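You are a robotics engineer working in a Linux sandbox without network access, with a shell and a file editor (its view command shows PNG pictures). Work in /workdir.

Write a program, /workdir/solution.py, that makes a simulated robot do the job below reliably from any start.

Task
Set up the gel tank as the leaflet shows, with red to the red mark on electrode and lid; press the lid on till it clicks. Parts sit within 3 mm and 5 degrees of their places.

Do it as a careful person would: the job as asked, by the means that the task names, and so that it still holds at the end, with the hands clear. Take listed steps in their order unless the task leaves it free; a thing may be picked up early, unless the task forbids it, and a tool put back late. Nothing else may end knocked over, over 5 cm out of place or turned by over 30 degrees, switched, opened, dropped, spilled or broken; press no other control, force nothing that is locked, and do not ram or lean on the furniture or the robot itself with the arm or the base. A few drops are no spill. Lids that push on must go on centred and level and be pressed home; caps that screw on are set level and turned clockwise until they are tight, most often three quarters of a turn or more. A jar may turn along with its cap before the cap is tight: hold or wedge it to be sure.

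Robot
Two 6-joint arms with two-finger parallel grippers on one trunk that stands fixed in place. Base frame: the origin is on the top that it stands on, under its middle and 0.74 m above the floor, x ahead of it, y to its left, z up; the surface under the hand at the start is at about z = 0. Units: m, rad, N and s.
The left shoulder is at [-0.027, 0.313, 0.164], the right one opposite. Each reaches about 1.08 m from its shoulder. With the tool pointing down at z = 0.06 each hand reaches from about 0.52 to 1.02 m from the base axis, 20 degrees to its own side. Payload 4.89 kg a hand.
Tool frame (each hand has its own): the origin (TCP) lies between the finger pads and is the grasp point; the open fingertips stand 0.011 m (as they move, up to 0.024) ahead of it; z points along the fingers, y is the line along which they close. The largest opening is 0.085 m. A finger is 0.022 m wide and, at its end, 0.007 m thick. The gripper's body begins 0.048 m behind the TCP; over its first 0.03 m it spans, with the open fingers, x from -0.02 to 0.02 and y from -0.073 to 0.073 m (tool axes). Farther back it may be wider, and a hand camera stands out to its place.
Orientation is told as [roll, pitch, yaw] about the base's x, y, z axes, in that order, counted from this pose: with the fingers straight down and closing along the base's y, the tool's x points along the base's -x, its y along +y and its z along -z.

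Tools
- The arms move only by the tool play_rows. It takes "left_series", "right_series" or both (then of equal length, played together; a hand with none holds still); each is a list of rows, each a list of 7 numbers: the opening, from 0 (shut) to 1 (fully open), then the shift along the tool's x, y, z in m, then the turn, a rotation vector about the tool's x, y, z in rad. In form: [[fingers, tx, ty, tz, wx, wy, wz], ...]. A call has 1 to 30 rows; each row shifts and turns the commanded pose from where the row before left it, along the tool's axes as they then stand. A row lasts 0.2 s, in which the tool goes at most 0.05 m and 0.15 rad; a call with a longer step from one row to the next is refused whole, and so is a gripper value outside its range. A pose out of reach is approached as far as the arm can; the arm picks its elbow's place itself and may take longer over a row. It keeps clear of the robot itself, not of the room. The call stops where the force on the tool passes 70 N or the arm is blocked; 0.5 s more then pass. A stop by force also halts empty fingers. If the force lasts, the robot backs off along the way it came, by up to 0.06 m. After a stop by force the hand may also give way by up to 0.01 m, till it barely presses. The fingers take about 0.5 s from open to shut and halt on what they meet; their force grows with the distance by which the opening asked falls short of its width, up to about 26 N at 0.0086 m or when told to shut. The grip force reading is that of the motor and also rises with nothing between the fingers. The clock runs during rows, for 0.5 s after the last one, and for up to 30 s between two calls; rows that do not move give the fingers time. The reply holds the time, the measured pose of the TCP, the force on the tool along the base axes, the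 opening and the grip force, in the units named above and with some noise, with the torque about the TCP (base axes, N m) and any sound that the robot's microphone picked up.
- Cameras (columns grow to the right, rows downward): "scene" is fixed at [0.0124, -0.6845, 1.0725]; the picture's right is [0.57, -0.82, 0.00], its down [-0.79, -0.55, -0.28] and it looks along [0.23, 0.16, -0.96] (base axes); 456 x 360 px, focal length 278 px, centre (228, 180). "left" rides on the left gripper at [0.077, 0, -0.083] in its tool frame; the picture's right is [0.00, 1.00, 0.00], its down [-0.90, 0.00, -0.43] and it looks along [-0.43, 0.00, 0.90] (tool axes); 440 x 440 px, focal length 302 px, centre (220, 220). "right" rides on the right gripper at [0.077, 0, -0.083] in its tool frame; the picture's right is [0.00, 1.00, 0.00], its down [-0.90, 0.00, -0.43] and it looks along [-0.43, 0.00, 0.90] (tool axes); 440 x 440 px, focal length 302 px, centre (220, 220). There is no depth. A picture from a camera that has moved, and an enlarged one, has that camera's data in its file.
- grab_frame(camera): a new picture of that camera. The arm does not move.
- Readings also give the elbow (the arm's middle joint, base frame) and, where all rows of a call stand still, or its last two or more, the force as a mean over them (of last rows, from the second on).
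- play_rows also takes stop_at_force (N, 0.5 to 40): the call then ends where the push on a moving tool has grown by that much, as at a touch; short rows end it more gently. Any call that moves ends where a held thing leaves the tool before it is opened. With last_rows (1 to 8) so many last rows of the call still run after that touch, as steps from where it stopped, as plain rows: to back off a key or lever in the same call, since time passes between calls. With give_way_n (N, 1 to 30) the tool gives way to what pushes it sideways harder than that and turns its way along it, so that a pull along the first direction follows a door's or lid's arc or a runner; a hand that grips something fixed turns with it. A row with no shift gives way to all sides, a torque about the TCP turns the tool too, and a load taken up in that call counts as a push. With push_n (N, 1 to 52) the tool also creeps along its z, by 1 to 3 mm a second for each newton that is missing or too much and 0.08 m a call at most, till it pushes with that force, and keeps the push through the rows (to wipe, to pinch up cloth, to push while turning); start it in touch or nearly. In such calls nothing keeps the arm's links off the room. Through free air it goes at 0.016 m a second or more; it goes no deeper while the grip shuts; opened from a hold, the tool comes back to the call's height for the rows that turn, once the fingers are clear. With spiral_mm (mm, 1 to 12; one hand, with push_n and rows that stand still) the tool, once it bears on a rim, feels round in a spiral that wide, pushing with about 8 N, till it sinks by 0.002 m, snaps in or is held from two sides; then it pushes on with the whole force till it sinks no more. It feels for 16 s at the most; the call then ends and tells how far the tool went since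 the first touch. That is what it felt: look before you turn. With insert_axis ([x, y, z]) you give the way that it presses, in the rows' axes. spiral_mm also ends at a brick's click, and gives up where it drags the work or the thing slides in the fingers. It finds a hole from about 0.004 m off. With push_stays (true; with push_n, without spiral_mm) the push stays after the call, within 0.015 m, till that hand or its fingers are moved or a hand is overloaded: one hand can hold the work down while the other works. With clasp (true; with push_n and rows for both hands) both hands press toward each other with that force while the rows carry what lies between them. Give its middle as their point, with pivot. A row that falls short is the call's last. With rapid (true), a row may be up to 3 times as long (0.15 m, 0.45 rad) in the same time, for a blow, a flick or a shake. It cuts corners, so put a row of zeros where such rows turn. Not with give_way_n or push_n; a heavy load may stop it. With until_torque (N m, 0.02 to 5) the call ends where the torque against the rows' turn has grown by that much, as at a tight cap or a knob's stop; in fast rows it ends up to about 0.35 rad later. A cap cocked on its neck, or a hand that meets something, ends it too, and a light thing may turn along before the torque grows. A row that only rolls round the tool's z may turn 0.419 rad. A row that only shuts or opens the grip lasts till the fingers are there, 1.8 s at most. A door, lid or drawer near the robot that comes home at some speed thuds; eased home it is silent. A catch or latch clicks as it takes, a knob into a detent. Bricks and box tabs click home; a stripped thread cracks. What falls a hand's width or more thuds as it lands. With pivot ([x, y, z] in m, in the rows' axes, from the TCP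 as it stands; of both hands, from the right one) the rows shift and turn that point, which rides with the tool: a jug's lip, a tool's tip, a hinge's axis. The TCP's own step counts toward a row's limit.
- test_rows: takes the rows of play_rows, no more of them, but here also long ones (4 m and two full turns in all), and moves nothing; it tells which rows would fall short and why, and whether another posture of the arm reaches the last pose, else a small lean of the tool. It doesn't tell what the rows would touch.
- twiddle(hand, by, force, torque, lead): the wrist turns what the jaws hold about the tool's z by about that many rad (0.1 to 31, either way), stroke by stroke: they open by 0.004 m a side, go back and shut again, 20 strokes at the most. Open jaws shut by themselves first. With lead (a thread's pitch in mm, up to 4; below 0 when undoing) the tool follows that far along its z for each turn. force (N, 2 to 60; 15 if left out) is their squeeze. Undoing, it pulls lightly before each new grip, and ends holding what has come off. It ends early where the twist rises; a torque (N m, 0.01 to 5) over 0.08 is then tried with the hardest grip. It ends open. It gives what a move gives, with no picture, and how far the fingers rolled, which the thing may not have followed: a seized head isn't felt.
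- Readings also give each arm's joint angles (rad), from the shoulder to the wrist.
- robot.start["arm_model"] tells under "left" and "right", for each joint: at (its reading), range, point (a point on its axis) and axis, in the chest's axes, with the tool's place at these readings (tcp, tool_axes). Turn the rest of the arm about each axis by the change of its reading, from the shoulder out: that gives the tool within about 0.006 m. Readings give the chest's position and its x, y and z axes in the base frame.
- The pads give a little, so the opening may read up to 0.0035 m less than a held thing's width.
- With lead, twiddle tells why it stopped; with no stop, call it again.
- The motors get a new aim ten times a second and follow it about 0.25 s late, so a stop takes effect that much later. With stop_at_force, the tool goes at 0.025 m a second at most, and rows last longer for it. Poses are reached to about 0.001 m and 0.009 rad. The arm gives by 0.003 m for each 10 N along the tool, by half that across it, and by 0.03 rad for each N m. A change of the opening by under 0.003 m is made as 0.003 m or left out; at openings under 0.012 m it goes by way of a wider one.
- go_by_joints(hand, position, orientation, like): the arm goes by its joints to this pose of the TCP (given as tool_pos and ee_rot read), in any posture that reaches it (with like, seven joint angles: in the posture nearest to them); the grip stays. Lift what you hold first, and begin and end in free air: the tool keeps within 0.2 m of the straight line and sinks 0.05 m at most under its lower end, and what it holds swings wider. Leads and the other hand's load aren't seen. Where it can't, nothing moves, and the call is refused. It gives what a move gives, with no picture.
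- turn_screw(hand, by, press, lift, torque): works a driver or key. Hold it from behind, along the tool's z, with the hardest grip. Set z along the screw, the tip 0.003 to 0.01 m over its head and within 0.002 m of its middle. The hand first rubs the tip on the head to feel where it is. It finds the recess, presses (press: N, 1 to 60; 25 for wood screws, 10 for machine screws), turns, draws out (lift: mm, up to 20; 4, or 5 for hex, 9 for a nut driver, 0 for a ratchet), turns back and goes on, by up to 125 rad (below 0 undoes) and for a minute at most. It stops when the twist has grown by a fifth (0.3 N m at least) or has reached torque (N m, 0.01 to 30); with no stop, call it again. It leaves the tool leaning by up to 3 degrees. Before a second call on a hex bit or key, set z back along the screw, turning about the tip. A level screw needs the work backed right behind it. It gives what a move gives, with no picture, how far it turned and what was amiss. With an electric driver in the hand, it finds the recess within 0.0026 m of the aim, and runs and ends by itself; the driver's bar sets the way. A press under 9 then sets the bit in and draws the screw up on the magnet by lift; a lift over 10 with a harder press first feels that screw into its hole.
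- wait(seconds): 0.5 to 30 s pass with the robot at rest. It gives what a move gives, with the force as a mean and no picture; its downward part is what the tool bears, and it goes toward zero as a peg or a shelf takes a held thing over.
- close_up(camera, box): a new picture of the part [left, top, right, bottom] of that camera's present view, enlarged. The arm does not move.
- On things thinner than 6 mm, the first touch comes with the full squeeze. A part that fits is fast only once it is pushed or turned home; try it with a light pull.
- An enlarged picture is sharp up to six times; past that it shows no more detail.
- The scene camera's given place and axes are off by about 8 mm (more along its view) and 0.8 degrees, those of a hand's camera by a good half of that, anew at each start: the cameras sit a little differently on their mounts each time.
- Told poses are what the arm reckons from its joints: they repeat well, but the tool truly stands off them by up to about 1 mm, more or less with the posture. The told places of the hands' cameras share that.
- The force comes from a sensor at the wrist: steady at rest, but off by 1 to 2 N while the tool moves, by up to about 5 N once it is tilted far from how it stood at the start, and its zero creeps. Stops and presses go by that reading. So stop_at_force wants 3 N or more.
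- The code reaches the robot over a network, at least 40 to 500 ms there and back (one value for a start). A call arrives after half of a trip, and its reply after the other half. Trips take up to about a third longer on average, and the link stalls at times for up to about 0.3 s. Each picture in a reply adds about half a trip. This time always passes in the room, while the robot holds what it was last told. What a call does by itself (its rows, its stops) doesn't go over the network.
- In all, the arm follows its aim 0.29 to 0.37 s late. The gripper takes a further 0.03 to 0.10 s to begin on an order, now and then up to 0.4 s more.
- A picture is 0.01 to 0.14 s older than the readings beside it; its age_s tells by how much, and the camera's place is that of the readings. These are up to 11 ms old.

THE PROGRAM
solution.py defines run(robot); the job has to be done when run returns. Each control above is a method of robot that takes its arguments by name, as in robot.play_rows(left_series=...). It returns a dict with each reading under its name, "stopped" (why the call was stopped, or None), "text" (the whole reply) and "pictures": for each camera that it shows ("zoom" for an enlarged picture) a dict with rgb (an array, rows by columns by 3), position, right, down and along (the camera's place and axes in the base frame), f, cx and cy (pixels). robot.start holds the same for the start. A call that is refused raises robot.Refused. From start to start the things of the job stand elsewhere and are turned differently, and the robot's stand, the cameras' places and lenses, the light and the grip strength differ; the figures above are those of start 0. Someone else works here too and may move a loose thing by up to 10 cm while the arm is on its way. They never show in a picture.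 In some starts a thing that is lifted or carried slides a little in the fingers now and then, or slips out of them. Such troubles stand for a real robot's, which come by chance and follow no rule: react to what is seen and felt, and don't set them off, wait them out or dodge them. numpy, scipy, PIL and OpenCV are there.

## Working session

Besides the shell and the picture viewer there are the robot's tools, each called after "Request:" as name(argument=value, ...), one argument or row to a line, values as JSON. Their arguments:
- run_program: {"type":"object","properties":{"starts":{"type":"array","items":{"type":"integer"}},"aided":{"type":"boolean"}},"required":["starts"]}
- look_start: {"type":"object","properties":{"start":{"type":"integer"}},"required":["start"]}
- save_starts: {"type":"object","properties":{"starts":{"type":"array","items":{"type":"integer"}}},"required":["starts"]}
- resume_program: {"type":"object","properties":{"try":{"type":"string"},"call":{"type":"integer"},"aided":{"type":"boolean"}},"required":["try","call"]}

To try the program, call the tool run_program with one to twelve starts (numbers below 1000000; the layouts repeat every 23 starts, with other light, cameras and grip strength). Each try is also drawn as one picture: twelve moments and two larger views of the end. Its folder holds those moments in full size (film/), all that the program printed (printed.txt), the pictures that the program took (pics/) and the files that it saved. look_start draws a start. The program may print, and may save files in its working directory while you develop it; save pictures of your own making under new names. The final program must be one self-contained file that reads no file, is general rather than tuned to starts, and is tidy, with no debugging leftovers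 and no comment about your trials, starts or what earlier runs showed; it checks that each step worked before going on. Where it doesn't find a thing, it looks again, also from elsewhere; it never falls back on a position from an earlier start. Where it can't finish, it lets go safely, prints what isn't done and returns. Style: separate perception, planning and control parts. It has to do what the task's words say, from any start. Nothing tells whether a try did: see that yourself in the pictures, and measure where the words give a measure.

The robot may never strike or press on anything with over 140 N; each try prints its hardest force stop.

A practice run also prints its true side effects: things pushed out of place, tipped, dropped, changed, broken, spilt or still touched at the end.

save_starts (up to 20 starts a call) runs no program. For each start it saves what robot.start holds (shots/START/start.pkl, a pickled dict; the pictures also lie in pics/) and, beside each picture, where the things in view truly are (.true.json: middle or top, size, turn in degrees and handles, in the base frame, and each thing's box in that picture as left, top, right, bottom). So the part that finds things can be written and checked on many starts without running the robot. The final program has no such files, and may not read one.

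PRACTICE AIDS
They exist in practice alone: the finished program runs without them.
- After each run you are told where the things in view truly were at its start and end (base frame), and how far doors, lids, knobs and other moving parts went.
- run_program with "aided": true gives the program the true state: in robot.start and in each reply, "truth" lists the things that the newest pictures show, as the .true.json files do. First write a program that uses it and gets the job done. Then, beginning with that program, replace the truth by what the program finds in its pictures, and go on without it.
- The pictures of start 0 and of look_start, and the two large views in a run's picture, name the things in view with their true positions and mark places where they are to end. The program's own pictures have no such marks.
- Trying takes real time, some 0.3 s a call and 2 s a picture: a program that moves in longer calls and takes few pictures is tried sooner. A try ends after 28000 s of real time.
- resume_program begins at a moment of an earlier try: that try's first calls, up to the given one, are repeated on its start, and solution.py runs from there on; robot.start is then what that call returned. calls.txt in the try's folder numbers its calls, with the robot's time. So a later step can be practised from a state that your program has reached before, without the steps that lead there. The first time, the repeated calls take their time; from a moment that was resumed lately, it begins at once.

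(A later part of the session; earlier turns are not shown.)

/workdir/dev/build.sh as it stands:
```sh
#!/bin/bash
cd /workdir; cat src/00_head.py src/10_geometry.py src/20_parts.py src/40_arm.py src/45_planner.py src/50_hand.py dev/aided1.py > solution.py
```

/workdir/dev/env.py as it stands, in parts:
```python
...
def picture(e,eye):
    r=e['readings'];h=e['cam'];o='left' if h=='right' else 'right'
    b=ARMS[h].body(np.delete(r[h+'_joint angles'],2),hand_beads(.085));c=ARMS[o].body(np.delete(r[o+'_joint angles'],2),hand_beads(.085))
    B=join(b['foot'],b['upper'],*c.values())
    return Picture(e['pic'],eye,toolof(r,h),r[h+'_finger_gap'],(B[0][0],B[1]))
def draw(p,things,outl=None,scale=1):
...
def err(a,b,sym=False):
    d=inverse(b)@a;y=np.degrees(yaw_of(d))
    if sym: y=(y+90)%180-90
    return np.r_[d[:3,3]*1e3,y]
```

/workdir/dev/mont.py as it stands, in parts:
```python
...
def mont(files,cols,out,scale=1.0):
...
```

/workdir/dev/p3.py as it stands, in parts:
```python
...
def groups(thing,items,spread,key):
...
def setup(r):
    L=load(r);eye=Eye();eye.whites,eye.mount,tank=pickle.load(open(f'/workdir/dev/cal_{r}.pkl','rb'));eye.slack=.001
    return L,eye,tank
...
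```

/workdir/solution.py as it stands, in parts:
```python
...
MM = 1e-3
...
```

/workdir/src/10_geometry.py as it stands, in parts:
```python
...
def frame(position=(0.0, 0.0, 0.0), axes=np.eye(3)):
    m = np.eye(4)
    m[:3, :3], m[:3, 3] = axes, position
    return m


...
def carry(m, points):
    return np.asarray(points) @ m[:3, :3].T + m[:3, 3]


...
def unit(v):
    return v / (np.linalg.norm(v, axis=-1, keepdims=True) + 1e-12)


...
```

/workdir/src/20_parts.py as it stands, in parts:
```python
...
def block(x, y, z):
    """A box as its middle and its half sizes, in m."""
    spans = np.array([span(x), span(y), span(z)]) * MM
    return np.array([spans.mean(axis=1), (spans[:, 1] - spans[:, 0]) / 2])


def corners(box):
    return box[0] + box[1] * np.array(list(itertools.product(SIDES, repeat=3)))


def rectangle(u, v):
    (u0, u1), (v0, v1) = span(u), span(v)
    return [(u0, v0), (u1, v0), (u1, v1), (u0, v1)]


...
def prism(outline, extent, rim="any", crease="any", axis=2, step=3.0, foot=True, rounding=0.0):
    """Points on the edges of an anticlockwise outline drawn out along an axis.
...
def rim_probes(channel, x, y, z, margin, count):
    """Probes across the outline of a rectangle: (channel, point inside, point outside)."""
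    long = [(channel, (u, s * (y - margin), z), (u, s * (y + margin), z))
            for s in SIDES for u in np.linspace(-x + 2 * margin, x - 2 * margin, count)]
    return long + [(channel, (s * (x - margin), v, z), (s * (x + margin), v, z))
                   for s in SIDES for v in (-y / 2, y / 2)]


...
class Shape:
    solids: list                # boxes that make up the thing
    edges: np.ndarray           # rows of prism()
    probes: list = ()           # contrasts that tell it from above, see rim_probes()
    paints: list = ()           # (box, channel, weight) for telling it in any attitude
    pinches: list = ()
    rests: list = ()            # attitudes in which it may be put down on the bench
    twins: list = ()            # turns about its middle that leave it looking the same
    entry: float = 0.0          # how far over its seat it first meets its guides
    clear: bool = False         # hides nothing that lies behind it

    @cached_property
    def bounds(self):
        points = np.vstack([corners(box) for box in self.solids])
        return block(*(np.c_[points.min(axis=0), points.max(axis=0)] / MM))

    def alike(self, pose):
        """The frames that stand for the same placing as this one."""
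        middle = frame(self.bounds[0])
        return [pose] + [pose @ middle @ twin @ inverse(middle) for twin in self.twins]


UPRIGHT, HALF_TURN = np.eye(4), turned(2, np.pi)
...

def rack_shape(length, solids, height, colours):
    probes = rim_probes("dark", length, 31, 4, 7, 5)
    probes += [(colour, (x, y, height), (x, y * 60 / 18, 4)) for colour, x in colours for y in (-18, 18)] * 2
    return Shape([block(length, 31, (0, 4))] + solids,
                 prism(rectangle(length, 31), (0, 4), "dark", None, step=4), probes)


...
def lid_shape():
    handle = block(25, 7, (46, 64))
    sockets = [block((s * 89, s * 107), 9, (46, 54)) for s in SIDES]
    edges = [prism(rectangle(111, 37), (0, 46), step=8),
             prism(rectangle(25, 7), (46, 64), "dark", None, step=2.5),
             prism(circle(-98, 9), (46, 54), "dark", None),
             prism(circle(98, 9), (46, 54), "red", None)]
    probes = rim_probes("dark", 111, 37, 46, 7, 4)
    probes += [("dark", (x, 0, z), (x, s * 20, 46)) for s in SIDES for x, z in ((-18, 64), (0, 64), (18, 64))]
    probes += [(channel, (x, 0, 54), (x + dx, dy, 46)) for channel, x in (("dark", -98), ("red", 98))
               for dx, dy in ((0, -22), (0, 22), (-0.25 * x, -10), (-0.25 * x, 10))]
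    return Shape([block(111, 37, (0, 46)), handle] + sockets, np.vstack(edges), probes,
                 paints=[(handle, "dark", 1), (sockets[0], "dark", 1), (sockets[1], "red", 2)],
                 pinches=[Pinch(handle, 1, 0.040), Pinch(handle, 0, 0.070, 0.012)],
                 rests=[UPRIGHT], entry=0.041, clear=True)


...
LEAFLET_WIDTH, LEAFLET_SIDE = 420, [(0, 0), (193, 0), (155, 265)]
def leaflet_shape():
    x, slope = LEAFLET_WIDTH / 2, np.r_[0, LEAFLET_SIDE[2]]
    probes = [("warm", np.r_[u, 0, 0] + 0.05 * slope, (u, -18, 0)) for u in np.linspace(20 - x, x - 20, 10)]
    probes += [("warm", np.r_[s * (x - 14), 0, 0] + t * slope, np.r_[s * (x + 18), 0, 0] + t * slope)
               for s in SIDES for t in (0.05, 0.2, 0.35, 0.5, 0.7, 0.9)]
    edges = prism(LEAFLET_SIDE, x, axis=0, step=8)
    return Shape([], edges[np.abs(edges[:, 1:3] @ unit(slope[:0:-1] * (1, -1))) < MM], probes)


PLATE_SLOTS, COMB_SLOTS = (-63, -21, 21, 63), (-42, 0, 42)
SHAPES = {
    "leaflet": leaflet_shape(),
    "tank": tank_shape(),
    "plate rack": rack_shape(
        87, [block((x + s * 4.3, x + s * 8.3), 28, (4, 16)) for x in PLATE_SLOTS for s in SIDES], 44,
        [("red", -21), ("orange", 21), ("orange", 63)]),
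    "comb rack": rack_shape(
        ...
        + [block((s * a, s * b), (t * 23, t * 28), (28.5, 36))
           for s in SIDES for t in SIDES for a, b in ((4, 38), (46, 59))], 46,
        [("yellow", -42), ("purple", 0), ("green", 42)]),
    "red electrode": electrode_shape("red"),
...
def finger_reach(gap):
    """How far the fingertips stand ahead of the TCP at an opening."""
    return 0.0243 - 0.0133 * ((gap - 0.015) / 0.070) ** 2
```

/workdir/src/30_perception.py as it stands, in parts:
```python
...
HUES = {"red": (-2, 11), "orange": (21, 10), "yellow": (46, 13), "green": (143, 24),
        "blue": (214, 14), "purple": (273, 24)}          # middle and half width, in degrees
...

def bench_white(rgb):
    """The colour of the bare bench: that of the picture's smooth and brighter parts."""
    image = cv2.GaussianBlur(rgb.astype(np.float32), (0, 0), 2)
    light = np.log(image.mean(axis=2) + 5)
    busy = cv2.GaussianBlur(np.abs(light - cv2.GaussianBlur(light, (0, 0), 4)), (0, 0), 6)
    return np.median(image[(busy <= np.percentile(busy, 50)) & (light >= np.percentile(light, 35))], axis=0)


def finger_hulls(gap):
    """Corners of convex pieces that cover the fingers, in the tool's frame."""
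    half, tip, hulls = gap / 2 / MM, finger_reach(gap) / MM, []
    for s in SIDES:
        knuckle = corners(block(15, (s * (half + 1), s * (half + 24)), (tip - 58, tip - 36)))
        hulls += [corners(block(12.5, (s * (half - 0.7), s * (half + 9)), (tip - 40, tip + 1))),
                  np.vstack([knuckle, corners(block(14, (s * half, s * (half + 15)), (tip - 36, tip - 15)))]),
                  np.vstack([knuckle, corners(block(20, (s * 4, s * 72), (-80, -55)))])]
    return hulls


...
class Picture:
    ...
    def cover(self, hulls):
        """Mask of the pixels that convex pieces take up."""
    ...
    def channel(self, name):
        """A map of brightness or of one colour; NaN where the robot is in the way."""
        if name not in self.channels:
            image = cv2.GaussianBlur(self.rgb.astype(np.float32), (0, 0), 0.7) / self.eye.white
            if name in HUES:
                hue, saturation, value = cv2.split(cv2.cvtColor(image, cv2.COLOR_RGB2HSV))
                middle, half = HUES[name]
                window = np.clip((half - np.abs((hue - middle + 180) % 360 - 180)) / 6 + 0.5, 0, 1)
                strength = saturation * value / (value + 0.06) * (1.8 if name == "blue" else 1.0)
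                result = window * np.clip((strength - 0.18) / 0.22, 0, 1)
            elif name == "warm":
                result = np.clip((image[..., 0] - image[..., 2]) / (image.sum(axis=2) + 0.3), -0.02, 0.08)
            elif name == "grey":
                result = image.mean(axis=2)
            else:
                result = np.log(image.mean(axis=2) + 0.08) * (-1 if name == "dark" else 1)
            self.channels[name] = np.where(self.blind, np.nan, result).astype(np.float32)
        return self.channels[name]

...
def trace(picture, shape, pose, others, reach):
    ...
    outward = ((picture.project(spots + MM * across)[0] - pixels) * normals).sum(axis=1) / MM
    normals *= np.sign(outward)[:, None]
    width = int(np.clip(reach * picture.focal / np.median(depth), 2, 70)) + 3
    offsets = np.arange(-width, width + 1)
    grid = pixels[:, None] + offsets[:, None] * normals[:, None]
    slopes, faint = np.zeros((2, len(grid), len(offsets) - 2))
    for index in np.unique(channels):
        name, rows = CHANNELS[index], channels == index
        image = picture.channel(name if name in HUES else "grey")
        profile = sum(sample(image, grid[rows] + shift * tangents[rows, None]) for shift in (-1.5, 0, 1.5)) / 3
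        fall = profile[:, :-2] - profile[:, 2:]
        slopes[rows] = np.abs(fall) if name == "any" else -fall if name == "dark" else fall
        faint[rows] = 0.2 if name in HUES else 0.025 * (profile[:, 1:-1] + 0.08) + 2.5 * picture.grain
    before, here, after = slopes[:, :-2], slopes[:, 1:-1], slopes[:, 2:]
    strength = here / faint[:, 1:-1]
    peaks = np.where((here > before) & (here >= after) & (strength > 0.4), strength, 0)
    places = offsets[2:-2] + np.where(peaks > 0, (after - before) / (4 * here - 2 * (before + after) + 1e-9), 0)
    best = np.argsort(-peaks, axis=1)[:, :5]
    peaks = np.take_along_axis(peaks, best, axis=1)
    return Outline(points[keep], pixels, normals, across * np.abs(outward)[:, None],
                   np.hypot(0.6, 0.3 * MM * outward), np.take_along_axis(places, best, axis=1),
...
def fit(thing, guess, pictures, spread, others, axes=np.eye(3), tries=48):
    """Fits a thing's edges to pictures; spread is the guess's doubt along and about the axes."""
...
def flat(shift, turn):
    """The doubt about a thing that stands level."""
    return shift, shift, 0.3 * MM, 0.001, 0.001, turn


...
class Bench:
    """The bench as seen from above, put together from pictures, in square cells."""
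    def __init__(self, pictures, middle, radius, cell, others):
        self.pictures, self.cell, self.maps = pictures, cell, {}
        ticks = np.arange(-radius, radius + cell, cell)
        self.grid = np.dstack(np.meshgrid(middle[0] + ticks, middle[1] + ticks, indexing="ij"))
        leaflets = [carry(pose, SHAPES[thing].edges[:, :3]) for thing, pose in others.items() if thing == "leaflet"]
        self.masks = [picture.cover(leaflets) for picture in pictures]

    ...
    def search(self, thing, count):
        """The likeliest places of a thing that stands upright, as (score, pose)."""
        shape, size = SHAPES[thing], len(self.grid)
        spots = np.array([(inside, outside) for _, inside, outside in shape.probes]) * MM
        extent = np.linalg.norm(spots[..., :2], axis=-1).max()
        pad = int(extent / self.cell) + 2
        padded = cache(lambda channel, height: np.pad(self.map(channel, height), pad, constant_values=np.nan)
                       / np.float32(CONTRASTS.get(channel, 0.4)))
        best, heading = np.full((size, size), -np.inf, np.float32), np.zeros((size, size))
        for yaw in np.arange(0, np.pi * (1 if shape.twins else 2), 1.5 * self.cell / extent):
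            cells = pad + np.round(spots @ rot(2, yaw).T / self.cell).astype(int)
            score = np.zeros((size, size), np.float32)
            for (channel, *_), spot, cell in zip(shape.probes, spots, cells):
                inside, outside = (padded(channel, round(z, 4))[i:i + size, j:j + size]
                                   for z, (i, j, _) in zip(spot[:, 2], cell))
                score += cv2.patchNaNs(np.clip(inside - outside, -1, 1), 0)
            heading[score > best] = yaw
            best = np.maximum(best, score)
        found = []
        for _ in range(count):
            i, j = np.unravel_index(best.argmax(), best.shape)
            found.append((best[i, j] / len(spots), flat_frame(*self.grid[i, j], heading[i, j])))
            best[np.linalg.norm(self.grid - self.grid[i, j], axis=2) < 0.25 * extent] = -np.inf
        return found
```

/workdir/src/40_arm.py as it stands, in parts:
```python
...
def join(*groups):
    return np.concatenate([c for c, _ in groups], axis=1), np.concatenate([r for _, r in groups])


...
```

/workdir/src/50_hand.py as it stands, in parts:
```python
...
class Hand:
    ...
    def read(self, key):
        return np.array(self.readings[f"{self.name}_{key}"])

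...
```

View /workdir/dev/m.png

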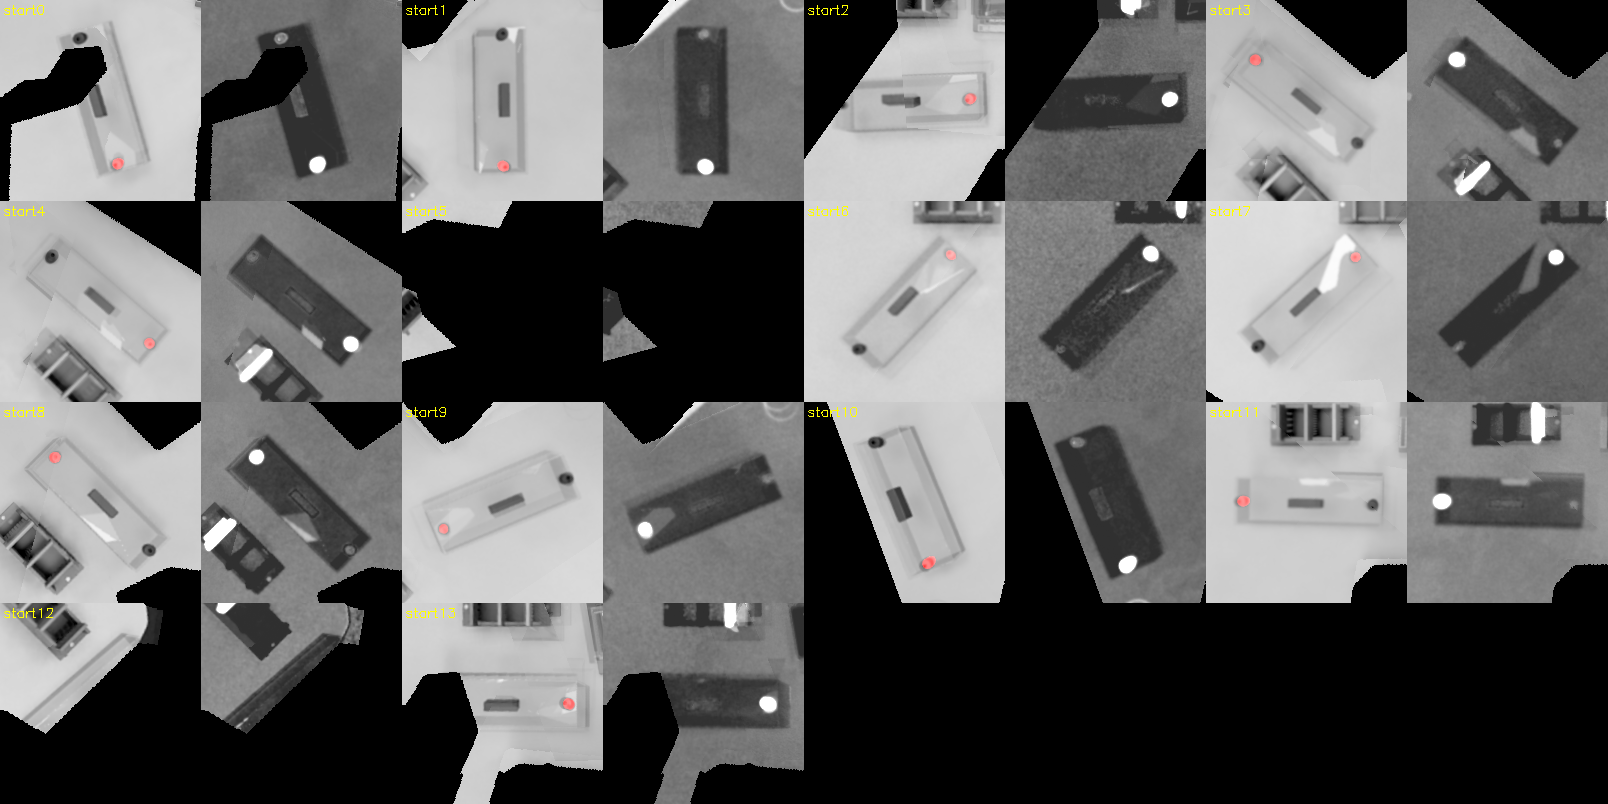

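```bash
cd /workdir && python3 - <<'EOF'
s=open('src/20_parts.py').read()
s=s.replace('''    probes = rim_probes("dark", 111, 37, 46, 7, 4)
    probes += [("dark", (x, 0, z), (x, s * 20, 46)) for s in SIDES for x, z in ((-18, 64), (0, 64), (18, 64))]
    probes += [(channel, (x, 0, 54), (x + dx, dy, 46)) for channel, x in (("dark", -98), ("red", 98))
               for dx, dy in ((0, -22), (0, 22), (-0.25 * x, -10), (-0.25 * x, 10))]
''','''    probes = [("warm", outside, inside) for _, inside, outside in rim_probes(None, 111, 37, 46, 12, 3)]
    probes += [("dark", (x, 0, 64), (x, s * 22, 46)) for s in SIDES for x in (-18, 0, 18)]
    probes += [("dark", (s * 18, 0, 64), (s * x, 0, 46)) for s in SIDES for x in (45, 70)]
    probes += [(channel, (x, 0, 54), (x + dx, s * dy, 46)) for channel, x in (("dark", -98), ("red", 98))
               for s in SIDES for dx, dy in ((0, 22), (-0.2 * x, 18), (-0.3 * x, 5))]
''')
s=s.replace('''def rack_shape(length, solids, height, colours):
    probes = rim_probes("dark", length, 31, 4, 7, 5)
    probes += [(colour, (x, y, height), (x, y * 60 / 18, 4)) for colour, x in colours for y in (-18, 18)] * 2
    return Shape([block(length, 31, (0, 4))] + solids,
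                 prism(rectangle(length, 31), (0, 4), "dark", None, step=4), probes)''','''def rack_shape(length, solids, slots, colours):
    probes = rim_probes("dark", length, 31, 4, 7, 3)
    probes += [(colour, (x, s * y, 45), (x, s * 60, 4))
               for colour in colours for x in slots for s in SIDES for y in (8, 20)]
    return Shape([block(length, 31, (0, 4))] + solids,
                 prism(rectangle(length, 31), (0, 4), "dark", None, step=4), probes, 16, twins=[HALF_TURN])''')
s=s.replace(''' for x in PLATE_SLOTS for s in SIDES], 44,
        [("red", -21), ("orange", 21), ("orange", 63)]),''',''' for x in PLATE_SLOTS for s in SIDES],
        PLATE_SLOTS, ("red", "orange")),''')
s=s.replace('''((4, 38), (46, 59))], 46,
        [("yellow", -42), ("purple", 0), ("green", 42)]),''','''((4, 38), (46, 59))],
        COMB_SLOTS, ("yellow", "purple", "green")),''')
s=s.replace('''    paints: list = ()  ''','''    enough: float = 0.0         # the probes' least sum where the thing stands
    paints: list = ()  ''')
s=s.replace('''    @cached_property
    def bounds(self):
        points = np.vstack([corners(box) for box in self.solids])
        return block(*(np.c_[points.min(axis=0), points.max(axis=0)] / MM))
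''','''    @cached_property
    def hull(self):
        return np.vstack([corners(box) for box in self.solids])

    @cached_property
    def bounds(self):
        return block(*(np.c_[self.hull.min(axis=0), self.hull.max(axis=0)] / MM))
''')
s=s.replace('''    return Shape([], edges[np.abs(edges[:, 1:3] @ unit(slope[:0:-1] * (1, -1))) < MM], probes)''','''    on_face = np.abs(edges[:, 1:3] @ unit(slope[:0:-1] * (1, -1))) < MM
    steps = [block(x, (t * slope[1], 193 - 38 * t), (t * slope[2], (t + 0.1) * slope[2])) for t in np.arange(10) / 10]
    return Shape(steps, edges[on_face], probes, 12, clear=True)''')
open('src/20_parts.py','w').write(s)
s=open('src/30_perception.py').read()
s=s.replace('''        leaflets = [carry(pose, SHAPES[thing].edges[:, :3]) for thing, pose in others.items() if thing == "leaflet"]
        self.masks = [picture.cover(leaflets) for picture in pictures]''','''        hulls = [carry(pose, SHAPES[thing].hull) for thing, pose in others.items()]
        self.masks = [picture.cover(hulls) for picture in pictures]''')
s=s.replace("found.append((best[i, j] / len(spots), flat_frame","found.append((best[i, j], flat_frame")
open('src/30_perception.py','w').write(s)
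EOF
cat > dev/p6.py <<'EOF'
UPTO=45;exec(open('/workdir/dev/p3.py').read().split("if __name__")[0])
ims=[]
for r in RUNS:
    L,eye,tank=setup(r);T=[e for e in L if e['tag']=='calib'][0]['places']
    S=[picture(e,eye) for e in L if e['tag'] in('survey',)]
    mid=np.mean([T[k][:2,3] for k in('tank','lid','carrier','plate rack','comb rack')],axis=0)
    B=Bench(S,mid,.8,.008,{});F=B.search('leaflet',3);out=[]
    for sc,p in F:
        s=fit('leaflet',p,S,flat(.008,.04),{});out.append('%.1f/%.2f/%d %s'%(sc,s.support,s.count,err(s.pose,T['leaflet']).round(1)))
    print(r,' | '.join(out))
    if r[9:] in sys.argv[1:]: ims+=[draw(p,{'leaflet':T['leaflet']},scale=1.15) for p in S]
mont(ims,3,'/workdir/dev/m.png')
EOF
python3 dev/p6.py 12 6 13
```

```text
011_start0 17.9/0.67/134 [3.7 1.5 0.2 0.6] | 12.3/0.30/110 [231.  206.5   0.   82.2] | 11.5/0.23/70 [-188.8   79.8   -0.  -139.3]
010_start1 16.5/0.77/153 [-0.3  1.4  0.1  0.1] | 11.4/0.40/53 [  20.6  109.7    0.  -171.6] | 10.6/0.63/159 [110.5   1.6   0.1   0.1]
011_start2 20.9/0.64/126 [-1.6 -1.4 -0.  -0.3] | 13.9/0.48/115 [  2.3 193.8   0.1 179.6] | 11.3/0.16/154 [-166.2  -24.7    0.   -75.5]
011_start3 19.8/0.64/160 [ 0.7  2.   0.1 -0.5] | 14.7/0.57/31 [  8.4 131.7   0.  174.9] | 12.8/0.41/32 [ 16.8 204.8  -0.  176.8]
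011_start4 18.2/0.86/139 [-0.5  2.8  0.   0.3] | 12.8/0.58/103 [-206.3  193.8   -0.   -91.3] | 12.7/0.42/40 [ 15.6 194.6  -0.  165.5]
011_start5 15.8/0.82/118 [ 1.1  1.1  0.1 -0.3] | 11.6/0.32/92 [-168.8   62.8    0.  -153.3] | 10.1/0.19/106 [-444.   -27.8    0.  -173.7]
010_start6 19.6/0.53/157 [ 0.1  2.8  0.  -0.2] | 19.4/0.27/64 [  -6.5  189.2   -0.  -178.4] | 12.2/0.31/118 [-52.8 -41.   -0.  -65.9]
011_start7 17.3/0.49/189 [8.2 0.7 0.2 0.2] | 10.8/0.20/51 [-410.6 -179.6    0.     3.2] | 10.1/0.39/186 [81.9  0.9  0.2  0. ]
011_start8 16.3/0.86/104 [9.5 2.3 0.  0.1] | 13.7/0.42/38 [ -1.2  99.3  -0.  174.2] | 10.8/0.19/132 [-66.  -27.8  -0.  -37.9]
011_start9 16.3/0.71/180 [1.1 2.4 0.4 0. ] | 11.2/0.57/172 [86.   2.4  0.3  0. ] | 10.8/0.21/43 [-191.6   34.2    0.  -109.9]
011_start10 18.0/0.55/196 [ 4.2  2.4  0.  -0.5] | 13.6/0.45/51 [ 45.4 220.1   0.  160.7] | 13.0/0.57/59 [   4.6  277.9   -0.  -174.3]
011_start11 19.5/0.68/141 [ 8.3  1.1  0.1 -0.1] | 11.4/0.36/55 [-19.6 215.5   0.  176.3] | 11.4/0.16/165 [-123.   -10.6   -0.    43.7]
011_start12 11.4/0.77/74 [4.6 1.9 0.  0.3] | 10.1/0.69/64 [93.   2.3  0.   0.2] | 9.6/0.35/20 [ -43.6  173.9    0.  -146. ]
011_start13 15.9/0.55/148 [ 3.4  4.3 -0.2  0.1] | 11.2/0.18/68 [ -0.5  96.3  -0.  172.3] | 10.5/0.48/143 [48.6  4.4 -0.2  0.1]
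```

View /workdir/dev/m.png

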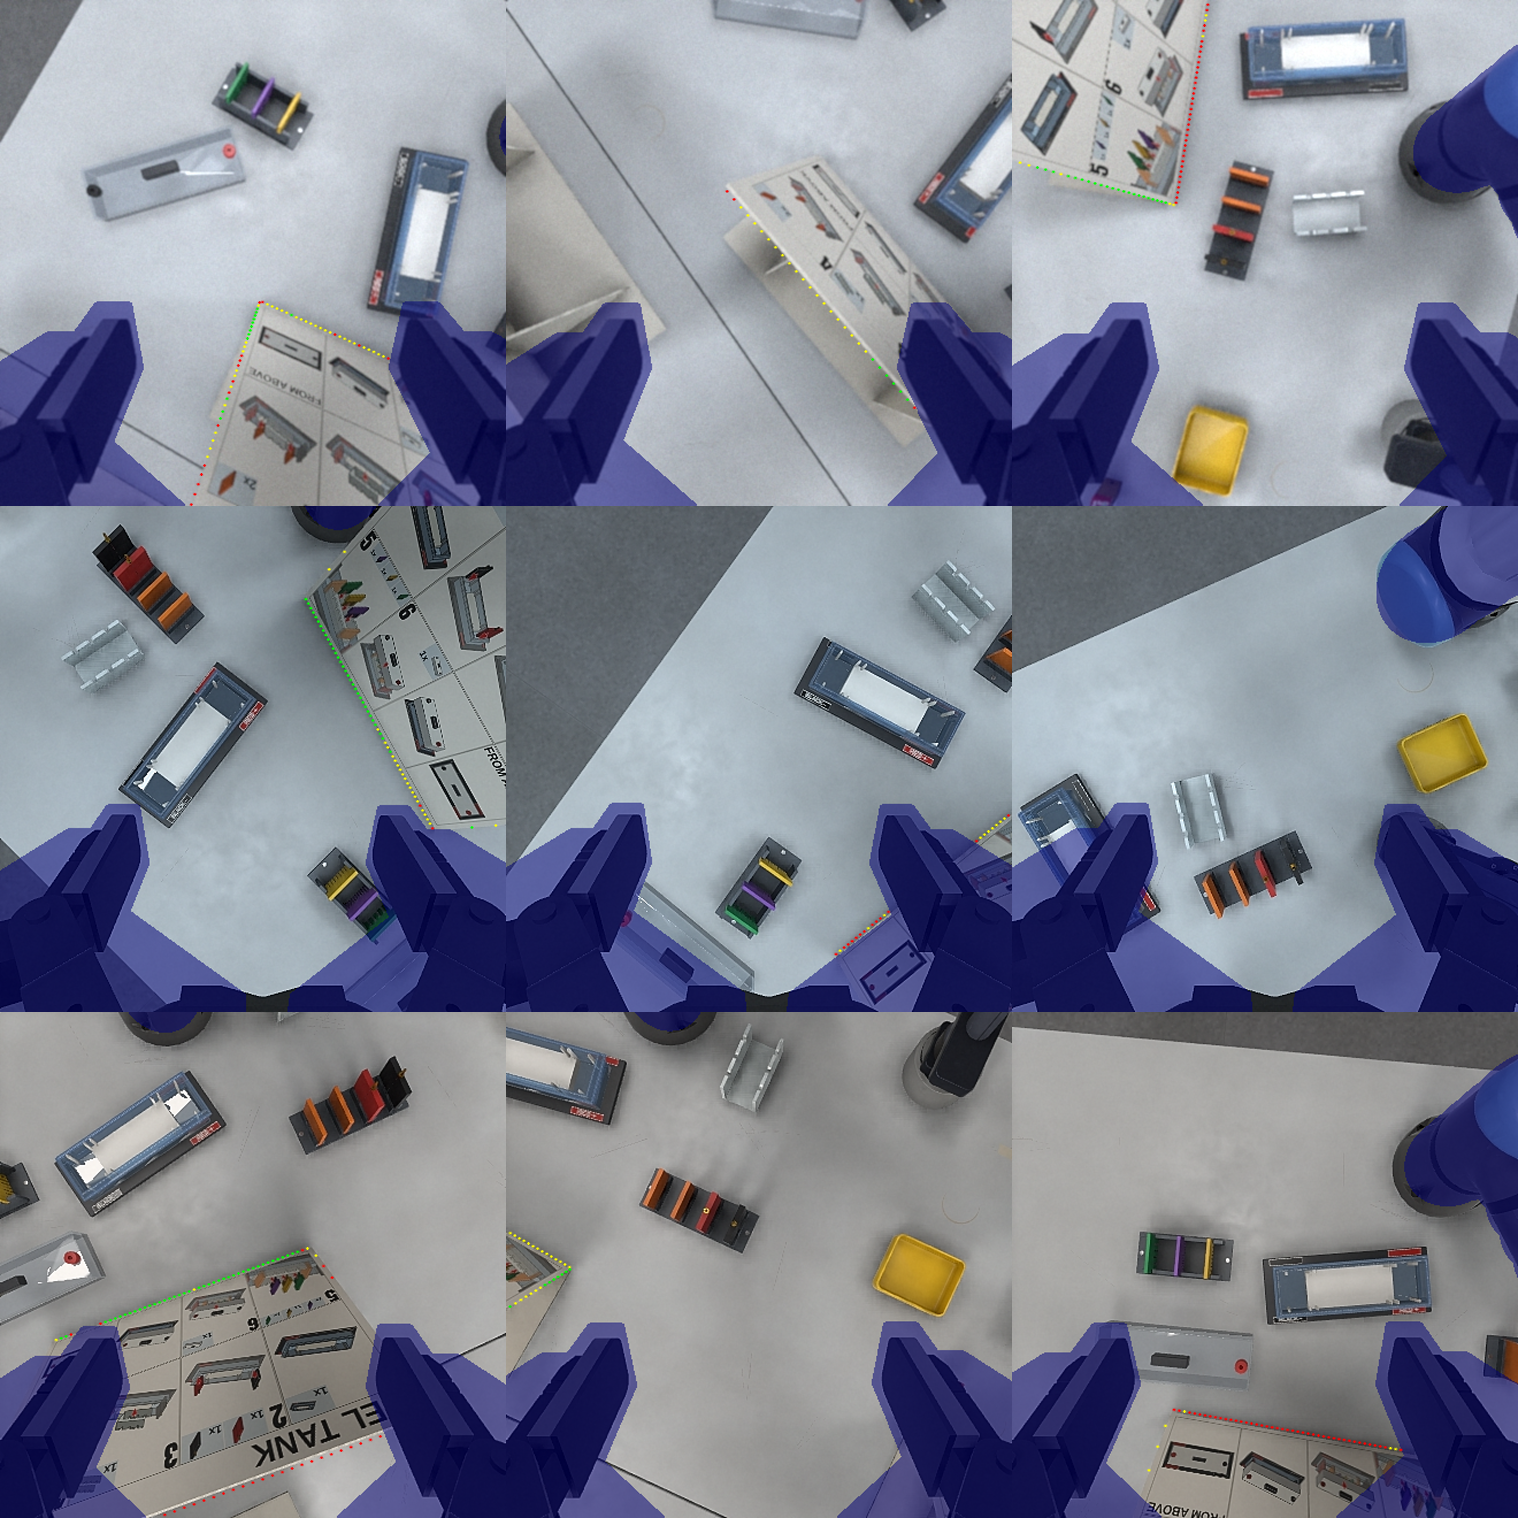

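```bash
cd /workdir && python3 - <<'EOF'
s=open('src/20_parts.py').read()
s=s.replace('''edges = prism(LEAFLET_SIDE, x, axis=0, step=8)''','''edges = prism(LEAFLET_SIDE, x, "warm", "warm", axis=0, step=8)''')
open('src/20_parts.py','w').write(s)
s=open('src/30_perception.py').read()
s=s.replace('''    half, tip, hulls = gap / 2 / MM, finger_reach(gap) / MM, []
''','''    half, tip, hulls = gap / 2 / MM, finger_reach(gap) / MM, [corners(block(21, 40, (-80, -46)))]
''')
s=s.replace('''        knuckle = corners(block(15, (s * (half + 1), s * (half + 24)), (tip - 58, tip - 36)))
        hulls += [corners(block(12.5, (s * (half - 0.7), s * (half + 9)), (tip - 40, tip + 1))),
                  np.vstack([knuckle, corners(block(14, (s * half, s * (half + 15)), (tip - 36, tip - 15)))]),
                  np.vstack([knuckle, corners(block(20, (s * 4, s * 72), (-80, -55)))])]''','''        knuckle = corners(block(14, (s * (half + 2), s * (half + 21)), (tip - 56, tip - 38)))
        hulls += [corners(block(11, (s * half, s * (half + 7)), (tip - 38, tip - 1))),
                  np.vstack([knuckle, corners(block(12, (s * (half + 2), s * (half + 14)), (tip - 36, tip - 15)))]),
                  np.vstack([knuckle, corners(block(19, (s * 10, s * 68), (-80, -58)))])]''')
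s=s.replace('''        image = picture.channel(name if name in HUES else "grey")
''','''        image = picture.channel(name if name in FAINT else "grey")
''')
s=s.replace('''faint[rows] = 0.2 if name in HUES else 0.025 * (profile[:, 1:-1] + 0.08) + 2.5 * picture.grain''','''faint[rows] = FAINT.get(name, 0.025 * (profile[:, 1:-1] + 0.08) + 2.5 * picture.grain)''')
s=s.replace('''

def bench_white''','''FAINT = {"warm": 0.007, **dict.fromkeys(HUES, 0.2)}       # the least step that counts as an edge


def bench_white''',1)
s=s.replace('''            image = cv2.GaussianBlur(self.rgb.astype(np.float32), (0, 0), 0.7) / self.eye.white
''','''            blur = 1.5 if name == "warm" else 0.7
            image = cv2.GaussianBlur(self.rgb.astype(np.float32), (0, 0), blur) / self.eye.white
''')
open('src/30_perception.py','w').write(s)
EOF
export OMP_NUM_THREADS=1 OPENBLAS_NUM_THREADS=1; python3 dev/p6.py 12 | cut -c1-110
cat > dev/p7.py <<'EOF'
UPTO=45;exec(open('/workdir/dev/p3.py').read().split("if __name__")[0])
D={r:setup(r) for r in RUNS}
for thing in sys.argv[1:]:
    items=[];print('==',thing)
    for r,(L,eye,tank) in D.items():
        T0=[e for e in L if e['tag']=='calib'][0]['places'];sh=frame((tank-T0['tank'])[:3,3])
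        for e in L:
            if e['tag']=='lookz '+thing:
                T={k:sh@v for k,v in e['places'].items()};p=picture(e,eye);O={k:v for k,v in T.items() if k!=thing}
                items.append((p,T[thing],O));s=fit(thing,T[thing],[p],flat(.002,.02),O)
                print('%.2f/%d'%(s.support,s.count),err(s.pose,T[thing]).round(1),end=' ')
    print();groups(thing,items,(.002,.002,.0005,.002,.002,.02),key)
EOF
python3 dev/p7.py "red electrode" "black electrode" "first gate" "purple comb"
```

```text
011_start0 17.9/0.50/138 [3.5 0.9 0.1 0.7] | 12.1/0.08/87 [230.3 203.2   0.   84.9] | 10.7/0.05/76 [-185.    7
010_start1 16.8/0.55/151 [-0.4  0.9  0.1  0.2] | 12.8/0.06/34 [ -25.7  146.2   -0.  -156.1] | 10.9/0.06/52 [  
011_start2 20.9/0.26/121 [-7.8  1.3 -0.1 -1. ] | 14.0/0.36/114 [  0.4 195.   -0.  179.6] | 11.5/0.09/151 [-173
011_start3 19.7/0.49/162 [ 0.4  0.7  0.2 -0.1] | 14.7/0.38/38 [  -4.8  132.6    0.  -180. ] | 12.8/0.12/31 [ 1
011_start4 18.2/0.57/139 [-1.5  2.2  0.   0.3] | 13.0/0.18/31 [ 20.8 214.8   0.  165.5] | 12.7/0.31/103 [-207.
011_start5 15.2/0.66/118 [ 0.   0.4  0.  -0.2] | 10.9/0.08/85 [-162.3   68.6    0.  -148.7] | 10.4/0.04/114 [-
010_start6 19.6/0.14/67 [  -9.   191.7   -0.  -177.7] | 19.2/0.34/158 [-0.6  2.5  0.  -0.1] | 12.4/0.06/116 [-
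011_start7 17.2/0.35/136 [2.4 0.5 0.1 0.1] | 10.7/0.05/55 [-398.  -176.    -0.     5.7] | 10.1/0.30/135 [70.6 
011_start8 15.2/0.70/104 [1.9 1.8 0.  0.1] | 13.9/0.16/39 [ -2.4  99.9  -0.  175. ] | 11.0/0.09/130 [-61.5 -20
011_start9 16.2/0.51/180 [4.8 1.6 0.2 0.1] | 11.2/0.44/170 [86.3  1.7  0.1  0. ] | 10.7/0.07/28 [-243.9   16.6
011_start10 18.1/0.32/147 [2.  0.9 0.  0.5] | 13.1/0.11/52 [ 47.9 224.    0.  160.1] | 11.3/0.35/50 [ 14.6 305
011_start11 19.1/0.50/150 [-2.4  0.6  0.  -0.1] | 12.2/0.13/57 [-15.8 206.8  -0.  178.9] | 11.3/0.07/149 [-116
011_start12 12.9/0.69/75 [2.5 1.5 0.  0.4] | 10.1/0.68/65 [78.8  2.   0.   0.4] | 9.6/0.14/20 [ -46.   174.   
011_start13 16.4/0.39/150 [-1.9  1.3  0.3  0.1] | 12.9/0.05/62 [ -5.4  98.9  -0.  173.3] | 10.7/0.05/113 [-196
== red electrode
0.57/61 [-1.  -0.6  0.  -0. ] 0.61/70 [ 0.   0.5  0.  -0.2] 0.53/66 [-0.3  0.5  0.  -0.2] 0.58/68 [ 1.   0.2  0.  -0.2] 0.60/71 [0.6 0.2 0.  0.1] 0.57/69 [-0.6 -0.7  0.  -0. ] 0.53/70 [-0.3 -0.8 -0.  -0.3] 0.57/69 [0.1 0.8 0.  0.4] 0.61/69 [ 0.3 -0.8  0.   0.1] 0.62/69 [-0.1 -0.2  0.   0.2] 0.60/69 [-0.3 -0.6 -0.   0.1] 0.56/61 [ 0.5 -1.   0.   0.3] 0.64/69 [ 0.6 -0.3  0.   0.3] 0.59/66 [ 0.6  0.2  0.  -0.1] 
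('red x4.0 z52.0', 'rim0') 532 vote 0.88 res 0.28 +- 0.27
('red y28.0 z52.0', 'crease') 36 vote 0.73 res -0.03 +- 0.07
('red y28.0 z52.0', 'rim1') 36 vote 0.89 res 0.18 +- 0.34
('yellow round z52', 'rim1') 45 vote 0.21 res -1.58 +- 0.09
('yellow round z54', 'rim0') 63 vote 0.65 res -0.83 +- 0.25
('yellow round z54', 'rim1') 41 vote 0.68 res -0.77 +- 0.14
('yellow round z66', 'rim0') 39 vote 0.69 res -0.62 +- 0.70
('yellow x2.2', 'rim0') 80 vote 0.61 res -0.59 +- 0.86
== black electrode
0.79/69 [-0.8  0.3 -0.   0.1] 0.80/69 [ 0.6 -0.  -0.  -0. ] 0.69/69 [-0.   0.2 -0.  -0.1] 0.79/63 [ 1.5 -0.3 -0.  -0.2] 0.80/71 [ 0.9 -0.3 -0.   0.2] 0.77/67 [-0.9 -0.4 -0.  -0.3] 0.70/60 [-0.3 -0.5  0.  -0.1] 0.77/61 [-0.1  0.7 -0.  -0. ] 0.75/71 [ 0.9 -0.8 -0.  -0.2] 0.77/115 [ 0.5 -0.7 -0.  -0.2] 0.74/69 [-0.4 -0.5 -0.  -0.1] 0.72/69 [ 0.3 -0.4 -0.1  0. ] 0.79/69 [-0.6 -0.9 -0.   0. ] 0.75/69 [ 0.8  0.1 -0.1 -0. ] 
('any x4.0 y28.0', 'rim0') 34 vote 0.95 res 0.06 +- 0.19
('any x4.0 z52.0', 'rim0') 532 vote 0.93 res 0.00 +- 0.17
('any y28.0 z52.0', 'crease') 39 vote 0.64 res 0.17 +- 0.11
('any y28.0 z52.0', 'rim1') 39 vote 0.99 res -0.05 +- 0.09
('yellow round z52', 'rim1') 52 vote 0.65 res -0.66 +- 0.32
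('yellow round z54', 'rim0') 39 vote 0.90 res -0.35 +- 0.10
('yellow round z54', 'rim1') 50 vote 0.82 res -0.37 +- 0.15
('yellow round z66', 'rim0') 31 vote 0.68 res -0.64 +- 0.64
('yellow x2.2', 'rim0') 98 vote 0.67 res -0.04 +- 0.83
== first gate
0.56/44 [-0.7  0.6  0.   0.4] 0.71/47 [-0.3  0.1  0.  -0.4] 0.57/44 [-0.4  0.2  0.1 -0.1] 0.70/47 [ 0.4 -0.1  0.  -0.3] 0.72/47 [ 0.1  0.   0.  -0.2] 0.67/47 [-0.3 -0.2  0.1 -0.1] 0.61/47 [-0.6 -0.6  0.  -0.6] 0.68/47 [-0.2  0.6  0.  -0.7] 0.76/47 [-0.1 -0.9  0.  -0.1] 0.71/47 [-0.3 -0.4  0.1 -0.4] 0.70/47 [-0.4 -0.5  0.  -0.5] 0.58/44 [-0.4 -0.7  0.  -0.5] 0.71/47 [ 0.3 -0.8  0.  -0.2] 0.62/44 [0.8 0.1 0.1 0. ] 
('orange x3.0 z42.0', 'rim0') 532 vote 0.82 res 0.29 +- 0.38
('orange y28.0 z42.0', 'crease') 36 vote 0.78 res 0.13 +- 0.28
('orange y28.0 z42.0', 'rim1') 36 vote 0.95 res 0.08 +- 0.05
== purple comb
0.82/44 [-0.7  0.2  0.   0.2] 0.79/44 [-0.1 -0.2  0.  -0.1] 0.79/47 [ 0.4  0.1 -0.   0.1] 0.82/47 [ 0.1  0.4 -0.   0.4] 0.83/47 [-0.8 -0.3 -0.   0.1] 0.78/47 [-0.2 -0.2 -0.   0.2] 0.74/47 [ 0.   0.6 -0.  -0.1] 0.83/47 [-0.  -0.2 -0.   0.1] 0.82/47 [-0.1  0.3 -0.   0.1] 0.81/47 [-0.4 -0.7 -0.  -0.1] 0.68/47 [-0.7 -0.2 -0.  -0.1] 0.81/47 [ 0.7  0.4 -0.  -0. ] 0.82/44 [ 0.3 -0.5 -0.  -0.1] 
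('purple x2.5 z44.0', 'rim0') 494 vote 0.90 res 0.25 +- 0.19
('purple y28.0 z44.0', 'crease') 39 vote 0.85 res -0.14 +- 0.12
('purple y28.0 z44.0', 'rim1') 39 vote 0.88 res -0.27 +- 0.17
```

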